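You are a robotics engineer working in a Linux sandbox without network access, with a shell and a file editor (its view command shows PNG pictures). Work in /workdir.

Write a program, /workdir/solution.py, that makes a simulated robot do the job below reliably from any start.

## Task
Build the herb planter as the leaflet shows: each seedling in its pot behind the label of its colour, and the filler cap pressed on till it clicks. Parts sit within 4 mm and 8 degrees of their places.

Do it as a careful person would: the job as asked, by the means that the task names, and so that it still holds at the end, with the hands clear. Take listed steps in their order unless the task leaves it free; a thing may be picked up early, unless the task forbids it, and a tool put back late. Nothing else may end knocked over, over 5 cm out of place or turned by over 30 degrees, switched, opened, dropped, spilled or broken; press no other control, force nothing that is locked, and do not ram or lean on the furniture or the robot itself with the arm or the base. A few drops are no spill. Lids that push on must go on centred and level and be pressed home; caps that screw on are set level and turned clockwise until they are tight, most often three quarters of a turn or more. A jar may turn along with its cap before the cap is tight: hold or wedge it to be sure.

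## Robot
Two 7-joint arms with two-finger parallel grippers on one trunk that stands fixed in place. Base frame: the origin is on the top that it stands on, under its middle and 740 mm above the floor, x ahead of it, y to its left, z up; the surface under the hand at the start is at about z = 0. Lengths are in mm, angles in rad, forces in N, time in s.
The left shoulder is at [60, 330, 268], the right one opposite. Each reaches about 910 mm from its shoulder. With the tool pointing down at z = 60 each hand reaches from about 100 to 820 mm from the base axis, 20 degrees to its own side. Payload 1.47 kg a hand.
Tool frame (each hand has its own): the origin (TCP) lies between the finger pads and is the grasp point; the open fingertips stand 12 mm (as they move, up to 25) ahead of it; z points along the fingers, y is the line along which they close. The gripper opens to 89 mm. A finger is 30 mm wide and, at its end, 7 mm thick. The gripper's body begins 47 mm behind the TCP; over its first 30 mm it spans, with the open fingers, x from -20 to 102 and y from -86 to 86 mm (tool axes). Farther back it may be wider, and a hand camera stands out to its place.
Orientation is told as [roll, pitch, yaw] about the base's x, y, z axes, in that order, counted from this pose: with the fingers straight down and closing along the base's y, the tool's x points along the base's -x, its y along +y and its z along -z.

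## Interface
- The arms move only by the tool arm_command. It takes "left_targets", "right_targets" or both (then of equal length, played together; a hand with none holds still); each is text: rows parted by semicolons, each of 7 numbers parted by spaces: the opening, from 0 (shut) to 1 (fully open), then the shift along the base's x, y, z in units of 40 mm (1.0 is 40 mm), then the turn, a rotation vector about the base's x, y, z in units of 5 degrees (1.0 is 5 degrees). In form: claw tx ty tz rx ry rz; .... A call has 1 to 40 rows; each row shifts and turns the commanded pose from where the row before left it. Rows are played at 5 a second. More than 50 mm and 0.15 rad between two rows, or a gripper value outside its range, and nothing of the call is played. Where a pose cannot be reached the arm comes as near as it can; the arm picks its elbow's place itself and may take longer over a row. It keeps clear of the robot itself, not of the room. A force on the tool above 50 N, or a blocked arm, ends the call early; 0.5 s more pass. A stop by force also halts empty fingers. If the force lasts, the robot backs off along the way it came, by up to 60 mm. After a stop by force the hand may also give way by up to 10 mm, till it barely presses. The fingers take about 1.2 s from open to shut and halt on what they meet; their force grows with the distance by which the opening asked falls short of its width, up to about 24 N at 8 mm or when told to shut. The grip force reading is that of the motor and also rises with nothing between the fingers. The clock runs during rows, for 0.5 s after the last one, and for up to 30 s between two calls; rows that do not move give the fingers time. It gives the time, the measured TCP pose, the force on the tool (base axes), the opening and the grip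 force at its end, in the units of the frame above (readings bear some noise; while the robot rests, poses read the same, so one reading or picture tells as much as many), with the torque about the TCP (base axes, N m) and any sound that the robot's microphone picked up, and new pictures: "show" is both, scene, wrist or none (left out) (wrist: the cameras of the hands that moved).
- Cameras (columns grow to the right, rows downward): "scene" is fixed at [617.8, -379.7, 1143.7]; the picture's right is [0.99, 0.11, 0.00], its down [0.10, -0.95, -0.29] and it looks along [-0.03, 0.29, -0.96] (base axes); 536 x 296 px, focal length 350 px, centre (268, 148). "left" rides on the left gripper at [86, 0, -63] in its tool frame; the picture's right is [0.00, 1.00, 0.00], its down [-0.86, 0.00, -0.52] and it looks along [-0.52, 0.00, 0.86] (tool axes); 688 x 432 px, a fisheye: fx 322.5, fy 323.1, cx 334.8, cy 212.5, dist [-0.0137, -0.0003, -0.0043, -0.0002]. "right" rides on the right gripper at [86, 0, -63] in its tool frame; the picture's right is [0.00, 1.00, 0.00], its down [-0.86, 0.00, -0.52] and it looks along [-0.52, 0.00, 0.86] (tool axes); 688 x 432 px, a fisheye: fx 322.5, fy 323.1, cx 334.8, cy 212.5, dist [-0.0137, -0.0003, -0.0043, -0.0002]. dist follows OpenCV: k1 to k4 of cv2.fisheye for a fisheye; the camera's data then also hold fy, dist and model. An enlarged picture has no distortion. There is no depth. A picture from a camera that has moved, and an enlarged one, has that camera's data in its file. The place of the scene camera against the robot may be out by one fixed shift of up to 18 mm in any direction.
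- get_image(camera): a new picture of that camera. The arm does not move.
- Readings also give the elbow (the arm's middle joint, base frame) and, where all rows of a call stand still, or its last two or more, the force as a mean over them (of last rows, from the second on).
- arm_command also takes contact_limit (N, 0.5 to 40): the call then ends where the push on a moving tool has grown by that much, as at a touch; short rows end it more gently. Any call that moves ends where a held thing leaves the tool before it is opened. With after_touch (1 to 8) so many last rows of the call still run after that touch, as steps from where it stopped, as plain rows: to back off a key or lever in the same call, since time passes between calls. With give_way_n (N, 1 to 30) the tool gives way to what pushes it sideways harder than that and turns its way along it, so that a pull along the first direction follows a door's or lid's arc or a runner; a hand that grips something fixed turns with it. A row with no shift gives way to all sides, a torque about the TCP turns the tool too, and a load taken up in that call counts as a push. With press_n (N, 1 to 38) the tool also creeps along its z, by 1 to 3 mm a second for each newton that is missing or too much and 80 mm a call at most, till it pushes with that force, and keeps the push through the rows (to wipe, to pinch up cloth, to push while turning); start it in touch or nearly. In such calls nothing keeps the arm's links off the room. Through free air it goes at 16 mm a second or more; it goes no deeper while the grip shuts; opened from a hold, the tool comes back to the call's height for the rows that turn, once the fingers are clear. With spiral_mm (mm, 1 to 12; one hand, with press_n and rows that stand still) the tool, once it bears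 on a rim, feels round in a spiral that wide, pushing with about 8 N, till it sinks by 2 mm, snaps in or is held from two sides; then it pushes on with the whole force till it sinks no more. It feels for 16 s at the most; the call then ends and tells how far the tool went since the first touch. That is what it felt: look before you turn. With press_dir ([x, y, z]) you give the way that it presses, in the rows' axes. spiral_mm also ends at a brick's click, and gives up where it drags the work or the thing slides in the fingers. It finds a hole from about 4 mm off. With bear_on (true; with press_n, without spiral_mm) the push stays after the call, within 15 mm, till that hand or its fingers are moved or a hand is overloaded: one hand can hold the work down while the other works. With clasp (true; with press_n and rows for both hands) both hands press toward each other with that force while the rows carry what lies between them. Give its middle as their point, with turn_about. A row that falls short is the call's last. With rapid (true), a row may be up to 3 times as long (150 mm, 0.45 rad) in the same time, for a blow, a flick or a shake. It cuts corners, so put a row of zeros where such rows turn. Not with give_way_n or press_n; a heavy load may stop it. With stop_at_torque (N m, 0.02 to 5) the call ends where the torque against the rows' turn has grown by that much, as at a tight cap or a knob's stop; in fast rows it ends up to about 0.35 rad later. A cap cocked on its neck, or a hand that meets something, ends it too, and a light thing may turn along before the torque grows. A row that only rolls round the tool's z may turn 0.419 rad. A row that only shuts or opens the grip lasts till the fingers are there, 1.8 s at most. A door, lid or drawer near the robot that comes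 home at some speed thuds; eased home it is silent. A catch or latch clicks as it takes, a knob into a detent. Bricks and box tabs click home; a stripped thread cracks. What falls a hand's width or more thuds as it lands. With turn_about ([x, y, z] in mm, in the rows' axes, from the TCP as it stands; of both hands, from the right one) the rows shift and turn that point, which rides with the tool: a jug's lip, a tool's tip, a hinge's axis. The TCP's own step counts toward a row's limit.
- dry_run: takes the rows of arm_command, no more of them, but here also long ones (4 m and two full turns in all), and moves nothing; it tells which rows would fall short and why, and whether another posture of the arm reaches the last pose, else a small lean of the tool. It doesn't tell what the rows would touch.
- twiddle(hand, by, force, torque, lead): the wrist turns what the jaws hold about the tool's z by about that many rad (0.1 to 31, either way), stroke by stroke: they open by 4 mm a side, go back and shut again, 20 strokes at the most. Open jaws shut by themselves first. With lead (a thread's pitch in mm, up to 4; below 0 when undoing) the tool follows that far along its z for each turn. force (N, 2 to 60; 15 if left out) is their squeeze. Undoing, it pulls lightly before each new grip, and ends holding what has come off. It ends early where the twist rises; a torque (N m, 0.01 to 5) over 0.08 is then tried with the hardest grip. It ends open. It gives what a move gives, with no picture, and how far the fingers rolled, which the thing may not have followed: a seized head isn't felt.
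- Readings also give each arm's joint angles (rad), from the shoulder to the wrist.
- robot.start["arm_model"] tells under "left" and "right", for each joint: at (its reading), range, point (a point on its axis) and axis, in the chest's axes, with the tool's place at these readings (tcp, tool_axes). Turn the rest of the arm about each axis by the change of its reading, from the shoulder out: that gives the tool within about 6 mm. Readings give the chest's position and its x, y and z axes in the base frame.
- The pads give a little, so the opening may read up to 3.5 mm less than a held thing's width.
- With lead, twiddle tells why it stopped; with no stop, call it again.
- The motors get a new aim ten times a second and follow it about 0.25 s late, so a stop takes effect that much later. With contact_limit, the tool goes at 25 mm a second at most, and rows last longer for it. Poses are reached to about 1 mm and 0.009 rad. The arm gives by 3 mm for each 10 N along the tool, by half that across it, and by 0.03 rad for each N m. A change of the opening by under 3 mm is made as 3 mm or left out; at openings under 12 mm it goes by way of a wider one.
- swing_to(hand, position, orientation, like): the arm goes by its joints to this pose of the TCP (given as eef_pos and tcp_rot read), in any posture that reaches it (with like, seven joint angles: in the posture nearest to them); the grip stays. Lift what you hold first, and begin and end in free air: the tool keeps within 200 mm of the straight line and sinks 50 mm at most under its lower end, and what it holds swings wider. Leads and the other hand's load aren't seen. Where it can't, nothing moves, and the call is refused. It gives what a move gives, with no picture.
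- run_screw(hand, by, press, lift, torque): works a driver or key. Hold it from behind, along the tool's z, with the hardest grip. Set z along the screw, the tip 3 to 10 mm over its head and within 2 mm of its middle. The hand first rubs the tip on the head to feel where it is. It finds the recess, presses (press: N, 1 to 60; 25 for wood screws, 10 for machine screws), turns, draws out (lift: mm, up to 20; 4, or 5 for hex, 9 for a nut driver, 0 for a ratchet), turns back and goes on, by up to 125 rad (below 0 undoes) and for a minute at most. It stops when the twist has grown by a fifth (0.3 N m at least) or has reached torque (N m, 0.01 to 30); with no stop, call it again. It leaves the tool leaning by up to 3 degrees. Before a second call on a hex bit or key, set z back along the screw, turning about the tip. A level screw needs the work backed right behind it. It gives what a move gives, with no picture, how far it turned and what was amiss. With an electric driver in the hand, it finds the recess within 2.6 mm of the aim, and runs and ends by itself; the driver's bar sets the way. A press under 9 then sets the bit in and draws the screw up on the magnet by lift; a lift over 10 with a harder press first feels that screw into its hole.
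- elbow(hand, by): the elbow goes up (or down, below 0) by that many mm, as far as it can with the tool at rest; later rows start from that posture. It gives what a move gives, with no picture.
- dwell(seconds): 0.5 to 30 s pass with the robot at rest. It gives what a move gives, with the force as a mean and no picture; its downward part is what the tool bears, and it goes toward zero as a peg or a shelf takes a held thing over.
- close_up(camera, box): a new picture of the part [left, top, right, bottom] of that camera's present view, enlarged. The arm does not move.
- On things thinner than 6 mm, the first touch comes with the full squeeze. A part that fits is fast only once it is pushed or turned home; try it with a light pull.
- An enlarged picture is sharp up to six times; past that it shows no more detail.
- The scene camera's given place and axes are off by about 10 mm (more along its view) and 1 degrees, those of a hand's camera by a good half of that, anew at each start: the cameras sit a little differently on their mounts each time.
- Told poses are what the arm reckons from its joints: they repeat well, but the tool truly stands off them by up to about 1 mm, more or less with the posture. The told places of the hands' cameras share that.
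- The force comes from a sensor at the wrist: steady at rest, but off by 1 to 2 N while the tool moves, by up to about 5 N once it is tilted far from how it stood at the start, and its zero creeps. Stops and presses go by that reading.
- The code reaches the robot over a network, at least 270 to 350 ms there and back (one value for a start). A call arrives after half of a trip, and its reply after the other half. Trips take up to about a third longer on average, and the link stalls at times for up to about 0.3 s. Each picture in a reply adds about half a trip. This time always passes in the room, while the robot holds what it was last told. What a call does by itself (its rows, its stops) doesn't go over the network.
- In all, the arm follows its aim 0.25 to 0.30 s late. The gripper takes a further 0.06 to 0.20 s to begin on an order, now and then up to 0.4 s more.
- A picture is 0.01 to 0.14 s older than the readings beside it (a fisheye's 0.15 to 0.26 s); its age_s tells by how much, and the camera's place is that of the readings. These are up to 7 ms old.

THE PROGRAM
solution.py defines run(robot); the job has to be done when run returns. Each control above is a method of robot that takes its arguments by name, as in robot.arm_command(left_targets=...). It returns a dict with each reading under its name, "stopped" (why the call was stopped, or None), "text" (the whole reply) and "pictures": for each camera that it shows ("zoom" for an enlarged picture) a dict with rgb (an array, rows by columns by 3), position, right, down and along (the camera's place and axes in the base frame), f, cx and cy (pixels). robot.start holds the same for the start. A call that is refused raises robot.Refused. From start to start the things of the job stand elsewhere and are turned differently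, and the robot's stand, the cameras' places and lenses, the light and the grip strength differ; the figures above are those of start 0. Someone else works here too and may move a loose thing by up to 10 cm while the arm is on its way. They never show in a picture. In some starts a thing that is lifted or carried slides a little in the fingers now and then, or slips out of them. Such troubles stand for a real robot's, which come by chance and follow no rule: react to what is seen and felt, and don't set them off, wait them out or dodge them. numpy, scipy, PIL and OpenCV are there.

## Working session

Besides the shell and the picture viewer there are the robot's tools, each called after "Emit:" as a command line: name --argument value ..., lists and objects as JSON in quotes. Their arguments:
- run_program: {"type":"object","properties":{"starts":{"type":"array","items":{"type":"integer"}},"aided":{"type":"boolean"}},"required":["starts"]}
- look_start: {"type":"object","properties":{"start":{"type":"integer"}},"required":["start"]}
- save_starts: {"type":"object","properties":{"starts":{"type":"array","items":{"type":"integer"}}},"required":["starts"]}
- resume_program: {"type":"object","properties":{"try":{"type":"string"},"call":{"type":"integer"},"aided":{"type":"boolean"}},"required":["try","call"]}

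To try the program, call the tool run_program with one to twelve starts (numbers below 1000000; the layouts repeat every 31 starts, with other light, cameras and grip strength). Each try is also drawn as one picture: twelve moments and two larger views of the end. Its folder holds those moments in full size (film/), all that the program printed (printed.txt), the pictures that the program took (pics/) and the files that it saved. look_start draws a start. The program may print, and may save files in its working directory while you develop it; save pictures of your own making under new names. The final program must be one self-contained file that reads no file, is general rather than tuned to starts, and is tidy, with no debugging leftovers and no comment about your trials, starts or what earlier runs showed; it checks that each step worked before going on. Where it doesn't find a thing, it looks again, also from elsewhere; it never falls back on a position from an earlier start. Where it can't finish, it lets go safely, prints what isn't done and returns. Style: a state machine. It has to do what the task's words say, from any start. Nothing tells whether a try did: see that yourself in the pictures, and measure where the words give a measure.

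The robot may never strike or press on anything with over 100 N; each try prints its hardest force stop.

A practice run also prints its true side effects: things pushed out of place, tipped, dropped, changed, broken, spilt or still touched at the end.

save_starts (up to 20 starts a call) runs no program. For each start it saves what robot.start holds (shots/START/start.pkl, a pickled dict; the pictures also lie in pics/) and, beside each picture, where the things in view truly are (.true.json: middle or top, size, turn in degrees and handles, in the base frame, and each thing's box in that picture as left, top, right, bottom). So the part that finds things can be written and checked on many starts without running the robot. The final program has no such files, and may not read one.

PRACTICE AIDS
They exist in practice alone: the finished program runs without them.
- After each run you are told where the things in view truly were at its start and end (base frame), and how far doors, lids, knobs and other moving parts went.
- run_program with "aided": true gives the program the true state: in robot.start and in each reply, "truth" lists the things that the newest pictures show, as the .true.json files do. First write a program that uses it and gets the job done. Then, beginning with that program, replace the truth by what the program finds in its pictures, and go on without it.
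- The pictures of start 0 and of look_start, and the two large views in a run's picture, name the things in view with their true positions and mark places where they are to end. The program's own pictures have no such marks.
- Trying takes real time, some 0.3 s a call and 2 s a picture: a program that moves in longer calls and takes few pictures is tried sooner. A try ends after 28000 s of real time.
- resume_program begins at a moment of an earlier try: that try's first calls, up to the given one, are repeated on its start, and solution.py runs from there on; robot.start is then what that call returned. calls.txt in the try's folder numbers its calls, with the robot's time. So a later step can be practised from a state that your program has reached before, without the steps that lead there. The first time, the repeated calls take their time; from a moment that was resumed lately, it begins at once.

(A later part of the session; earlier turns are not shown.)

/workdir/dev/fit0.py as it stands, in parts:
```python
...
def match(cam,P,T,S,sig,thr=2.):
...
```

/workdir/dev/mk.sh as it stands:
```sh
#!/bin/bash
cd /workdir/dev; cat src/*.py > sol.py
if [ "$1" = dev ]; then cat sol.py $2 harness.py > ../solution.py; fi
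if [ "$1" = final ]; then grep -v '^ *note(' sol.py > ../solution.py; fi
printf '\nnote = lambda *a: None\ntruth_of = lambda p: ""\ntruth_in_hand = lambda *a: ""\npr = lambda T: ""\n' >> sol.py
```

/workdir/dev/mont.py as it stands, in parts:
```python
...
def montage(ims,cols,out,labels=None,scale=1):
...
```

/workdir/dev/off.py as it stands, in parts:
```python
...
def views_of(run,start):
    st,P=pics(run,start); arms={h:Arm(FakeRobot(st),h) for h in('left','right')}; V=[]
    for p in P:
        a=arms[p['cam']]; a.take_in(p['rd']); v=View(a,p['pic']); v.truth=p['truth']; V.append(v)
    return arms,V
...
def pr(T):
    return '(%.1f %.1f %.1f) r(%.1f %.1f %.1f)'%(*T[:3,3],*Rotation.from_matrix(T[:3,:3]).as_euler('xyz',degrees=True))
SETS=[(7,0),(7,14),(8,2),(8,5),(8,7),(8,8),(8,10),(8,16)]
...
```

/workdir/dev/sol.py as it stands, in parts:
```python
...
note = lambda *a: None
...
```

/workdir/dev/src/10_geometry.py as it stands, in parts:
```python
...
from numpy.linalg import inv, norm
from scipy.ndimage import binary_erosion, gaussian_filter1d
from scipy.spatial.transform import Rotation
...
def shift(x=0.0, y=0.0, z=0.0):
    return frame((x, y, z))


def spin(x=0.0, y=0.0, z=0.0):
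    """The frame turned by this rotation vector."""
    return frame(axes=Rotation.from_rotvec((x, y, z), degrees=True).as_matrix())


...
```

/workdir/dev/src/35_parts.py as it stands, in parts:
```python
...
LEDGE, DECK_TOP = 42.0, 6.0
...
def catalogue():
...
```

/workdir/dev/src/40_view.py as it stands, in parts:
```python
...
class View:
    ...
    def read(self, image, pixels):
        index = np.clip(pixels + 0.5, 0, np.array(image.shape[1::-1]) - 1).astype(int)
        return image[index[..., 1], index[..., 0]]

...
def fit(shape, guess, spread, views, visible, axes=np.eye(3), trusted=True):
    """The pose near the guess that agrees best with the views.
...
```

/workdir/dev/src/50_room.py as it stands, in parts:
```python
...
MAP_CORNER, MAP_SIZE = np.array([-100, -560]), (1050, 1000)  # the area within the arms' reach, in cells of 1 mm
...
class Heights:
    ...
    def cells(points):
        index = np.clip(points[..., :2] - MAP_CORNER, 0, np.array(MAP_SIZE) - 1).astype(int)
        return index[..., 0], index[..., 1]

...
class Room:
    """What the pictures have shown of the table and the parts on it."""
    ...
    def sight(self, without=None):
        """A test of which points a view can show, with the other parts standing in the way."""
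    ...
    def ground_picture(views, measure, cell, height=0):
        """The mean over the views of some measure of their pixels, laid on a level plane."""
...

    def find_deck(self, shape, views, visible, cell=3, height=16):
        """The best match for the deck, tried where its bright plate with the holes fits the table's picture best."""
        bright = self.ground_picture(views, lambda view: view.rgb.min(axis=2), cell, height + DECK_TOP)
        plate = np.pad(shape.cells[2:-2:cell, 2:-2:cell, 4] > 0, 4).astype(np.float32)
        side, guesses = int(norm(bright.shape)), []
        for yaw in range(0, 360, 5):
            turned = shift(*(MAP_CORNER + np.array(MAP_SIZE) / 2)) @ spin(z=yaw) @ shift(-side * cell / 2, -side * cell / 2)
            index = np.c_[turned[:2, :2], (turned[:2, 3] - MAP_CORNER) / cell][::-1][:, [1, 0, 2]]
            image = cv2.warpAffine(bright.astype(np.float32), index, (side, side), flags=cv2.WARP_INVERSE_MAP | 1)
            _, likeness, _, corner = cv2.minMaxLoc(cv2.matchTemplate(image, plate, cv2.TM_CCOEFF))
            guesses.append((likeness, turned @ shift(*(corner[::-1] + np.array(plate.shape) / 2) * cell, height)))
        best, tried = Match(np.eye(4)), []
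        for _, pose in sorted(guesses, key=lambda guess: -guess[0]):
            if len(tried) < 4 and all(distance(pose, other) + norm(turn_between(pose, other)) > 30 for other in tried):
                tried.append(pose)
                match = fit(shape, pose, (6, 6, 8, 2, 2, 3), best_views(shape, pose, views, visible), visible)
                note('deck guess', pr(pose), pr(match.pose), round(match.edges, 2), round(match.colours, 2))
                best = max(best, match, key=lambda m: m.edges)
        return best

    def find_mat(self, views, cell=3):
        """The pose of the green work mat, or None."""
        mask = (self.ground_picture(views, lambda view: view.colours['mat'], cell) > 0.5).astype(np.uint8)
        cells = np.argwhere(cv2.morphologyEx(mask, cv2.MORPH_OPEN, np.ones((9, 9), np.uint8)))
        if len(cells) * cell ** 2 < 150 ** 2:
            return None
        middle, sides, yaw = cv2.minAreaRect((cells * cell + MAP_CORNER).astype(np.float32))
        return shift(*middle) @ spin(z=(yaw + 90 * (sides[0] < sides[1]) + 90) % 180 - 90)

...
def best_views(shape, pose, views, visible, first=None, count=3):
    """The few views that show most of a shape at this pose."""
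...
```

```bash
cd /workdir/dev && sed -i 's/cv2.TM_CCOEFF))/cv2.TM_CCOEFF_NORMED))/; s/best_views(shape, pose, views, visible), visible)$/best_views(shape, pose, views, visible, count=1), visible)/' src/50_room.py && sed -i "s/note('deck guess', pr(pose)/note('deck guess', round(_, 2), pr(pose)/" src/50_room.py && ./mk.sh && cat > d1.py <<'EOF'
from off import *
K=catalogue(); sol.note=print; sol.pr=pr; ims=[]
for run,s in [(10,0),(10,11),(10,2),(10,7),(9,11),(9,7)]+SETS:
    arms,V=views_of(run,s); R=Room(arms.values()); t=time.time()
    print(run,s); m=R.find_deck(K['deck'].shape,V[:6],R.sight()); print('   ->',pr(m.pose),round(m.edges,2),round(time.time()-t,1))
    g=R.ground_picture(V[:6],lambda v:v.rgb.min(axis=2),3,22); ims.append(np.dstack([g.astype(np.uint8)]*3))
montage(ims,5,'/tmp/m1.png')
EOF
python d1.py
```

```text
10 0
deck guess 1.0 (303.5 519.6 16.0) r(0.0 0.0 5.0) (303.5 519.6 16.0) r(0.0 0.0 5.0) 0.0 0.0
deck guess 1.0 (170.4 528.7 16.0) r(0.0 0.0 10.0) (174.6 531.4 16.4) r(-0.2 0.0 9.3) 0.05 0.0
deck guess 1.0 (211.2 534.9 16.0) r(0.0 0.0 15.0) (209.4 529.3 7.5) r(0.3 -1.2 17.7) 0.05 0.0
deck guess 1.0 (309.1 552.3 16.0) r(0.0 0.0 20.0) (309.1 552.3 16.0) r(0.0 0.0 20.0) 0.0 0.0
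   -> (209.4 529.3 7.5) r(0.3 -1.2 17.7) 0.05 0.9
10 11
deck guess 1.0 (762.5 495.0 16.0) r(0.0 0.0 0.0) (762.5 495.0 16.0) r(0.0 0.0 0.0) 0.0 0.0
deck guess 1.0 (433.3 515.9 16.0) r(0.0 0.0 5.0) (433.3 515.9 16.0) r(0.0 0.0 5.0) 0.0 0.0
deck guess 1.0 (361.4 568.5 16.0) r(0.0 0.0 10.0) (361.4 568.5 16.0) r(0.0 0.0 10.0) 0.0 0.0
deck guess 1.0 (302.6 553.2 16.0) r(0.0 0.0 15.0) (302.6 553.2 16.0) r(0.0 0.0 15.0) 0.0 0.0
   -> (0.0 0.0 0.0) r(0.0 0.0 0.0) 0.0 0.6
10 2
deck guess 1.0 (471.5 498.0 16.0) r(0.0 0.0 0.0) (471.5 498.0 16.0) r(0.0 0.0 0.0) 0.0 0.0
deck guess 1.0 (610.9 518.1 16.0) r(0.0 0.0 10.0) (610.9 518.1 16.0) r(0.0 0.0 10.0) 0.0 0.0
deck guess 1.0 (264.9 543.1 16.0) r(0.0 0.0 15.0) (264.9 543.1 16.0) r(0.0 0.0 15.0) 0.0 0.0
deck guess 1.0 (530.0 524.2 16.0) r(0.0 0.0 20.0) (530.0 524.2 16.0) r(0.0 0.0 20.0) 0.0 0.0
   -> (0.0 0.0 0.0) r(0.0 0.0 0.0) 0.0 0.6
10 7
deck guess 1.0 (915.5 468.0 16.0) r(0.0 0.0 0.0) (910.6 470.6 15.1) r(-0.9 0.4 1.4) 0.14 0.05
deck guess 1.0 (288.8 515.3 16.0) r(0.0 0.0 5.0) (292.6 507.1 1.2) r(0.5 -0.3 5.6) 0.12 0.0
deck guess 1.0 (140.3 526.5 16.0) r(0.0 0.0 10.0) (140.5 532.7 26.1) r(-0.3 1.7 7.0) 0.08 0.0
deck guess 1.0 (211.2 534.9 16.0) r(0.0 0.0 15.0) (211.9 534.2 15.5) r(-0.1 0.1 15.1) 0.02 0.0
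   -> (910.6 470.6 15.1) r(-0.9 0.4 1.4) 0.14 1.0
9 11
deck guess 1.0 (624.5 498.0 16.0) r(0.0 0.0 0.0) (624.5 498.0 16.0) r(0.0 0.0 0.0) 0.0 0.0
deck guess 1.0 (333.9 516.3 16.0) r(0.0 0.0 5.0) (333.9 516.3 16.0) r(0.0 0.0 5.0) 0.0 0.0
deck guess 1.0 (387.8 487.9 16.0) r(0.0 0.0 10.0) (387.8 487.9 16.0) r(0.0 0.0 10.0) 0.0 0.0
deck guess 1.0 (336.6 565.4 16.0) r(0.0 0.0 15.0) (336.6 565.4 16.0) r(0.0 0.0 15.0) 0.0 0.0
   -> (0.0 0.0 0.0) r(0.0 0.0 0.0) 0.0 0.6
9 7
deck guess 1.0 (307.0 513.9 16.0) r(0.0 0.0 5.0) (307.0 513.9 16.0) r(0.0 0.0 5.0) 0.0 0.0
deck guess 1.0 (232.1 524.4 16.0) r(0.0 0.0 10.0) (234.5 524.3 12.8) r(0.1 -0.2 10.5) 0.04 0.0
deck guess 1.0 (438.5 538.7 16.0) r(0.0 0.0 20.0) (438.5 538.7 16.0) r(0.0 0.0 20.0) 0.0 0.0
deck guess 1.0 (268.7 555.6 16.0) r(0.0 0.0 25.0) (270.6 555.6 14.3) r(0.1 -0.2 25.4) 0.04 0.0
   -> (234.5 524.3 12.8) r(0.1 -0.2 10.5) 0.04 0.8
7 0
deck guess 1.0 (333.9 516.3 16.0) r(0.0 0.0 5.0) (333.9 516.3 16.0) r(0.0 0.0 5.0) 0.0 0.0
deck guess 1.0 (327.0 556.3 16.0) r(0.0 0.0 10.0) (327.0 556.3 16.0) r(0.0 0.0 10.0) 0.0 0.0
deck guess 1.0 (217.0 536.5 16.0) r(0.0 0.0 15.0) (214.0 535.9 18.3) r(-0.2 -0.2 15.3) 0.04 0.0
deck guess 1.0 (259.9 547.1 16.0) r(0.0 0.0 20.0) (258.1 546.1 15.6) r(0.1 0.1 19.7) -0.01 0.0
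   -> (214.0 535.9 18.3) r(-0.2 -0.2 15.3) 0.04 0.8
7 14
deck guess 1.0 (526.2 521.0 16.0) r(0.0 0.0 5.0) (526.5 521.1 15.5) r(0.1 -0.1 5.3) 0.26 0.14
deck guess 1.0 (701.1 524.8 16.0) r(0.0 0.0 10.0) (711.8 527.1 18.1) r(-0.3 4.0 6.6) 0.58 0.28
deck guess 1.0 (435.8 508.2 16.0) r(0.0 0.0 15.0) (435.8 508.2 16.0) r(0.0 0.0 15.0) 0.0 0.0
deck guess 1.0 (366.5 534.9 16.0) r(0.0 0.0 20.0) (366.5 534.9 16.0) r(0.0 0.0 20.0) 0.0 0.0
   -> (711.8 527.1 18.1) r(-0.3 4.0 6.6) 0.58 0.8
8 2
deck guess 1.0 (358.1 515.4 16.0) r(0.0 0.0 5.0) (359.4 514.9 14.6) r(-1.4 0.9 6.6) 0.21 0.0
deck guess 1.0 (303.5 533.9 16.0) r(0.0 0.0 10.0) (303.3 534.1 7.2) r(-0.3 1.7 8.6) 0.25 0.0
deck guess 1.0 (270.1 554.1 16.0) r(0.0 0.0 20.0) (275.3 555.5 15.6) r(-0.5 -2.8 21.7) 0.19 0.0
deck guess 1.0 (413.7 606.7 16.0) r(0.0 0.0 25.0) (409.7 601.5 -1.1) r(0.1 -0.9 23.5) 0.13 0.0
   -> (303.3 534.1 7.2) r(-0.3 1.7 8.6) 0.25 1.1
8 5
deck guess 1.0 (57.1 513.1 16.0) r(0.0 0.0 5.0) (45.2 509.0 31.0) r(0.0 1.0 6.7) 0.06 0.27
deck guess 1.0 (397.5 501.8 16.0) r(0.0 0.0 10.0) (384.8 504.0 17.1) r(-0.4 0.6 11.5) 0.2 0.0
deck guess 1.0 (302.8 540.9 16.0) r(0.0 0.0 15.0) (303.6 538.9 4.2) r(-0.6 2.5 12.5) 0.32 0.0
deck guess 1.0 (537.2 539.5 16.0) r(0.0 0.0 20.0) (533.0 540.4 10.9) r(-1.3 3.5 17.1) 0.18 0.0
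   -> (303.6 538.9 4.2) r(-0.6 2.5 12.5) 0.32 1.3
8 7
deck guess 1.0 (276.9 514.3 16.0) r(0.0 0.0 5.0) (283.6 512.2 5.3) r(-1.0 1.9 3.3) 0.24 0.0
deck guess 1.0 (113.2 524.7 16.0) r(0.0 0.0 10.0) (111.8 529.0 25.1) r(-0.6 2.1 6.0) 0.09 0.0
deck guess 1.0 (214.1 535.7 16.0) r(0.0 0.0 15.0) (217.3 537.3 12.1) r(-2.2 -0.3 16.0) 0.2 0.0
deck guess 1.0 (258.9 550.0 16.0) r(0.0 0.0 20.0) (247.6 546.0 3.0) r(-4.3 -1.6 21.5) 0.31 0.0
   -> (247.6 546.0 3.0) r(-4.3 -1.6 21.5) 0.31 1.3
8 8
deck guess 1.0 (524.0 511.8 16.0) r(0.0 0.0 5.0) (524.2 517.6 21.7) r(-1.5 1.9 2.3) 0.21 0.0
deck guess 1.0 (267.0 533.6 16.0) r(0.0 0.0 10.0) (261.2 533.1 14.5) r(-1.3 -0.8 9.0) 0.24 0.0
deck guess 1.0 (445.1 520.0 16.0) r(0.0 0.0 15.0) (442.2 517.3 16.5) r(-1.0 1.4 12.1) 0.2 0.0
deck guess 1.0 (337.3 562.5 16.0) r(0.0 0.0 20.0) (331.0 563.3 17.6) r(-0.4 -2.1 22.8) 0.23 0.0
   -> (261.2 533.1 14.5) r(-1.3 -0.8 9.0) 0.24 1.2
8 10
deck guess 1.0 (150.1 518.2 16.0) r(0.0 0.0 5.0) (172.3 522.1 3.4) r(-4.7 -1.5 7.9) 0.24 0.0
deck guess 1.0 (269.8 552.4 16.0) r(0.0 0.0 10.0) (278.2 552.4 17.2) r(-2.1 1.4 9.7) 0.22 0.0
deck guess 1.0 (448.2 508.4 16.0) r(0.0 0.0 15.0) (449.1 511.3 14.5) r(-0.7 0.8 16.0) 0.14 0.0
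deck guess 1.0 (366.0 553.8 16.0) r(0.0 0.0 20.0) (363.7 555.2 15.7) r(-2.0 0.0 18.9) 0.19 0.0
   -> (172.3 522.1 3.4) r(-4.7 -1.5 7.9) 0.24 1.0
8 16
deck guess 1.0 (60.1 513.4 16.0) r(0.0 0.0 5.0) (58.0 517.1 17.7) r(-2.5 0.9 3.3) 0.09 0.0
deck guess 1.0 (429.3 580.5 16.0) r(0.0 0.0 10.0) (428.4 581.2 1.6) r(-0.4 0.7 10.3) 0.16 0.0
deck guess 1.0 (312.9 549.8 16.0) r(0.0 0.0 15.0) (305.2 548.7 8.4) r(-0.2 4.3 13.9) 0.32 0.0
deck guess 1.0 (263.4 559.8 16.0) r(0.0 0.0 25.0) (265.8 560.4 19.2) r(-0.4 -1.3 26.1) 0.28 0.0
   -> (305.2 548.7 8.4) r(-0.2 4.3 13.9) 0.32 1.2
```

View /tmp/m1.png

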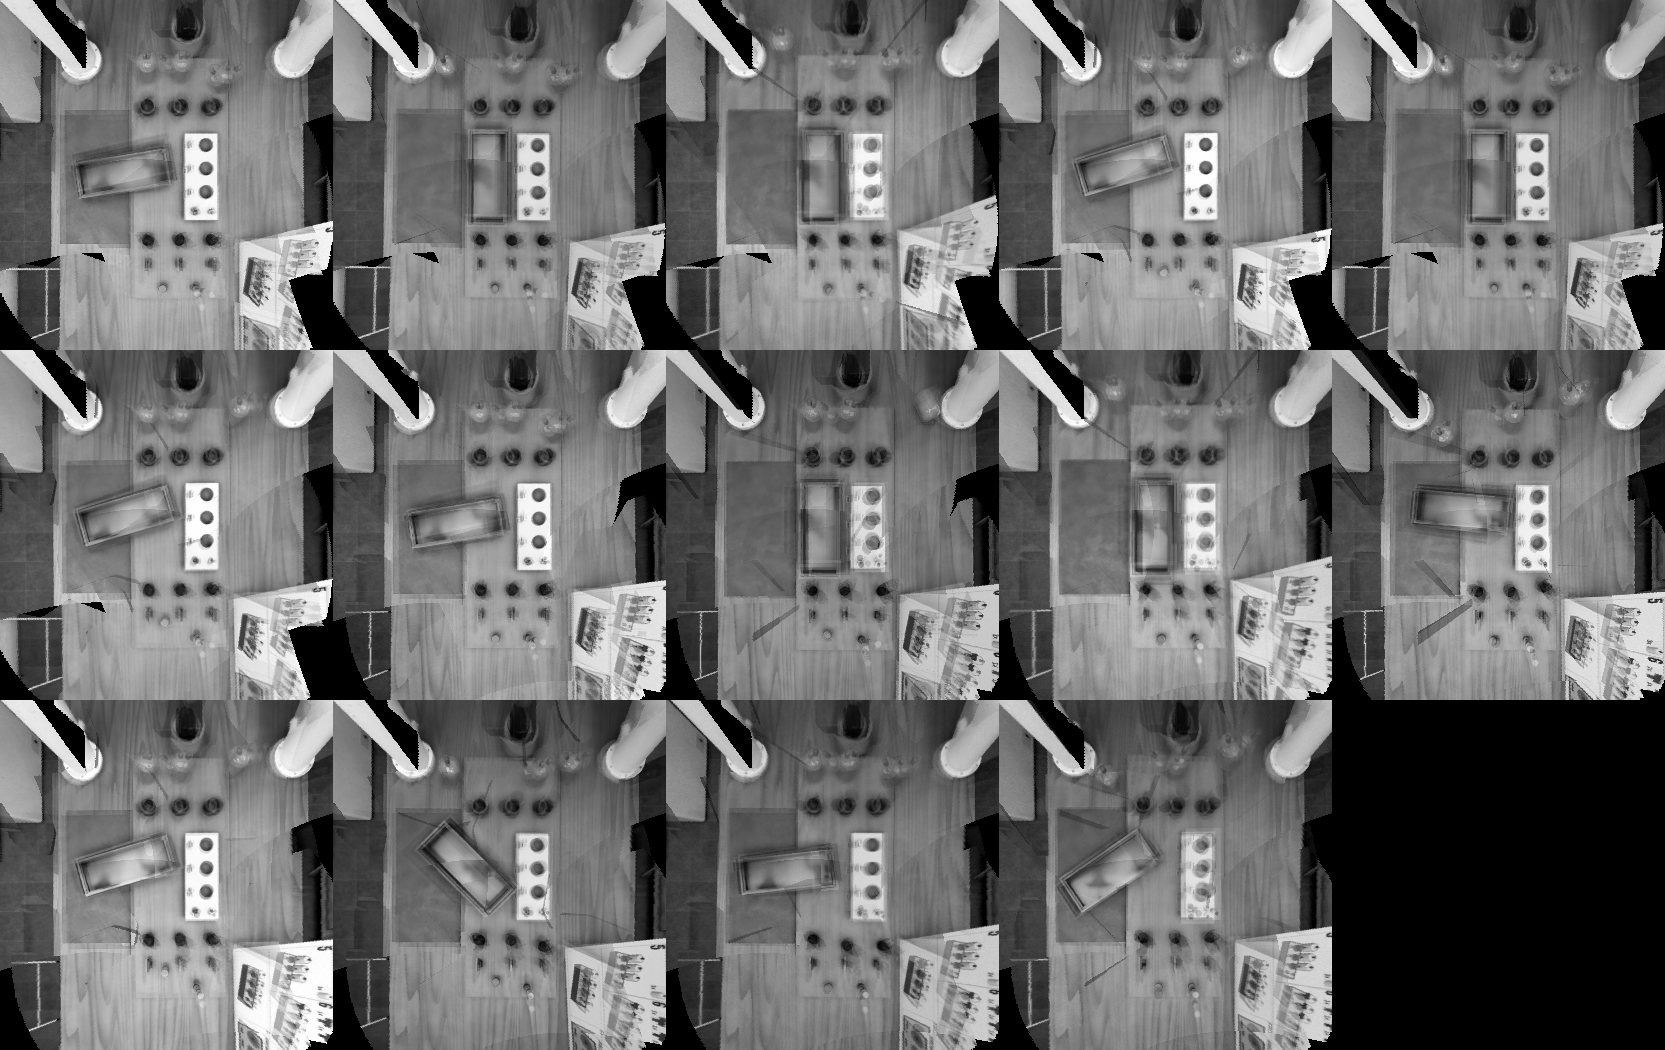

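```bash
cd /workdir/dev && python - <<'EOF'
s=open('src/50_room.py').read()
a=s.index('    def find_deck'); b=s.index('    def find_mat')
s=s[:a]+'''    def find_deck(self, shape, views, visible, cell=3, height=18):
        """The best match for the deck, tried both ways round where its bright plate fits the table's picture best."""
        bright = self.ground_picture(views, lambda view: view.rgb.min(axis=2), cell, height + DECK_TOP)
        plate = np.pad(shape.cells[2:-2:cell, 2:-2:cell, 4] > 0, 4).astype(np.float32)
        side, guesses = int(norm(bright.shape)), []
        grain = np.random.default_rng(0).normal(0, 8, (side, side))  # keeps blank areas from matching
        for yaw in range(0, 360, 5):
            corner = shift(*MAP_CORNER + np.array(MAP_SIZE) / 2) @ spin(z=yaw) @ shift(*[-side * cell / 2] * 2)
            turned = affine_transform(bright, corner[:2, :2], (corner[:2, 3] - MAP_CORNER) / cell, (side, side), order=1)
            likeness = cv2.matchTemplate((turned + grain).astype(np.float32), plate, cv2.TM_CCOEFF_NORMED)
            index = np.unravel_index(likeness.argmax(), likeness.shape)
            guesses.append((likeness.max(), corner @ shift(*(index + np.array(plate.shape) / 2) * cell, height)))
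        note('deck guess', [(round(float(l), 2), pr(p)) for l, p in sorted(guesses, key=lambda guess: -guess[0])[:3]])
        pose = max(guesses, key=lambda guess: guess[0])[1]
        seen_in = best_views(shape, pose, views, visible, count=2)
        return max((fit(shape, pose @ spin(z=turn), (6, 6, 8, 2, 2, 3), [view], visible)
                    for turn in (0, 180) for view in seen_in), key=lambda match: match.edges)

'''+s[b:]
open('src/50_room.py','w').write(s)
s=open('src/10_geometry.py').read().replace('import binary_erosion,','import affine_transform, binary_erosion,'); open('src/10_geometry.py','w').write(s)
EOF
./mk.sh && python d1.py
```

```text
10 0
deck guess [(0.88, '(429.5 42.0 18.0) r(0.0 0.0 0.0)'), (0.71, '(429.3 45.8 18.0) r(0.0 0.0 5.0)'), (0.67, '(429.4 42.0 18.0) r(0.0 0.0 -5.0)')]
   -> (428.8 44.0 19.3) r(0.7 0.1 0.2) 0.72 1.7
10 11
deck guess [(0.88, '(432.5 42.0 18.0) r(0.0 0.0 0.0)'), (0.73, '(432.5 43.0 18.0) r(0.0 0.0 5.0)'), (0.67, '(432.4 41.7 18.0) r(0.0 0.0 -5.0)')]
   -> (432.6 41.3 17.5) r(0.7 -0.5 -0.6) 0.72 1.8
10 2
deck guess [(0.77, '(429.5 42.0 18.0) r(0.0 0.0 0.0)'), (0.71, '(429.3 45.8 18.0) r(0.0 0.0 5.0)'), (0.67, '(429.7 45.0 18.0) r(0.0 0.0 -5.0)')]
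   -> (426.6 35.4 28.0) r(0.1 -0.3 -0.1) 0.7 1.8
10 7
deck guess [(0.87, '(429.5 45.0 18.0) r(0.0 0.0 0.0)'), (0.7, '(429.0 48.8 18.0) r(0.0 0.0 5.0)'), (0.69, '(426.7 45.3 18.0) r(0.0 0.0 -5.0)')]
   -> (425.3 44.5 16.0) r(1.3 0.2 0.6) 0.7 1.8
9 11
deck guess [(0.87, '(432.5 42.0 18.0) r(0.0 0.0 0.0)'), (0.72, '(432.5 43.0 18.0) r(0.0 0.0 5.0)'), (0.67, '(432.4 41.7 18.0) r(0.0 0.0 -5.0)')]
   -> (432.5 41.1 17.8) r(0.7 -0.4 -0.5) 0.74 1.8
9 7
deck guess [(0.87, '(429.5 45.0 18.0) r(0.0 0.0 0.0)'), (0.7, '(429.0 48.8 18.0) r(0.0 0.0 5.0)'), (0.69, '(426.7 45.3 18.0) r(0.0 0.0 -5.0)')]
   -> (425.3 44.6 16.6) r(1.3 0.0 0.5) 0.71 2.0
7 0
deck guess [(0.87, '(429.5 42.0 18.0) r(0.0 0.0 0.0)'), (0.71, '(429.3 45.8 18.0) r(0.0 0.0 5.0)'), (0.66, '(429.7 45.0 18.0) r(0.0 0.0 -5.0)')]
   -> (428.5 44.0 19.6) r(1.3 0.3 0.3) 0.72 1.7
7 14
deck guess [(0.78, '(432.5 48.0 18.0) r(0.0 0.0 0.0)'), (0.68, '(432.0 49.0 18.0) r(0.0 0.0 5.0)'), (0.63, '(429.9 48.0 18.0) r(0.0 0.0 -5.0)')]
   -> (431.2 41.1 30.6) r(0.0 -0.1 0.0) 0.72 1.8
8 2
deck guess [(0.78, '(429.5 45.0 18.0) r(0.0 0.0 0.0)'), (0.68, '(429.7 45.0 18.0) r(0.0 0.0 -5.0)'), (0.68, '(429.3 45.8 18.0) r(0.0 0.0 5.0)')]
   -> (427.0 35.6 28.2) r(0.2 0.3 0.2) 0.71 2.0
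8 5
deck guess [(0.82, '(435.5 42.0 18.0) r(0.0 0.0 0.0)'), (0.7, '(435.3 46.3 18.0) r(0.0 0.0 5.0)'), (0.67, '(432.4 41.7 18.0) r(0.0 0.0 -5.0)')]
   -> (424.8 36.8 22.1) r(0.1 0.5 0.1) 0.7 1.8
8 7
deck guess [(0.87, '(429.5 45.0 18.0) r(0.0 0.0 0.0)'), (0.69, '(429.3 45.8 18.0) r(0.0 0.0 5.0)'), (0.67, '(429.7 45.0 18.0) r(0.0 0.0 -5.0)')]
   -> (433.1 43.5 14.9) r(-0.0 -0.3 0.3) 0.66 1.8
8 8
deck guess [(0.83, '(429.5 42.0 18.0) r(0.0 0.0 0.0)'), (0.73, '(429.6 42.8 18.0) r(0.0 0.0 5.0)'), (0.67, '(429.4 42.0 18.0) r(0.0 0.0 -5.0)')]
   -> (425.2 45.6 18.0) r(0.5 0.5 -0.1) 0.66 1.7
8 10
deck guess [(0.83, '(429.5 45.0 18.0) r(0.0 0.0 0.0)'), (0.71, '(429.3 45.8 18.0) r(0.0 0.0 5.0)'), (0.68, '(429.7 45.0 18.0) r(0.0 0.0 -5.0)')]
   -> (430.3 39.5 23.1) r(1.2 -0.1 -0.6) 0.71 1.8
8 16
deck guess [(0.74, '(426.5 36.0 18.0) r(0.0 0.0 0.0)'), (0.64, '(429.8 39.8 18.0) r(0.0 0.0 5.0)'), (0.59, '(425.9 36.3 18.0) r(0.0 0.0 -5.0)')]
   -> (422.2 44.0 26.9) r(0.5 0.7 0.5) 0.7 1.9
```

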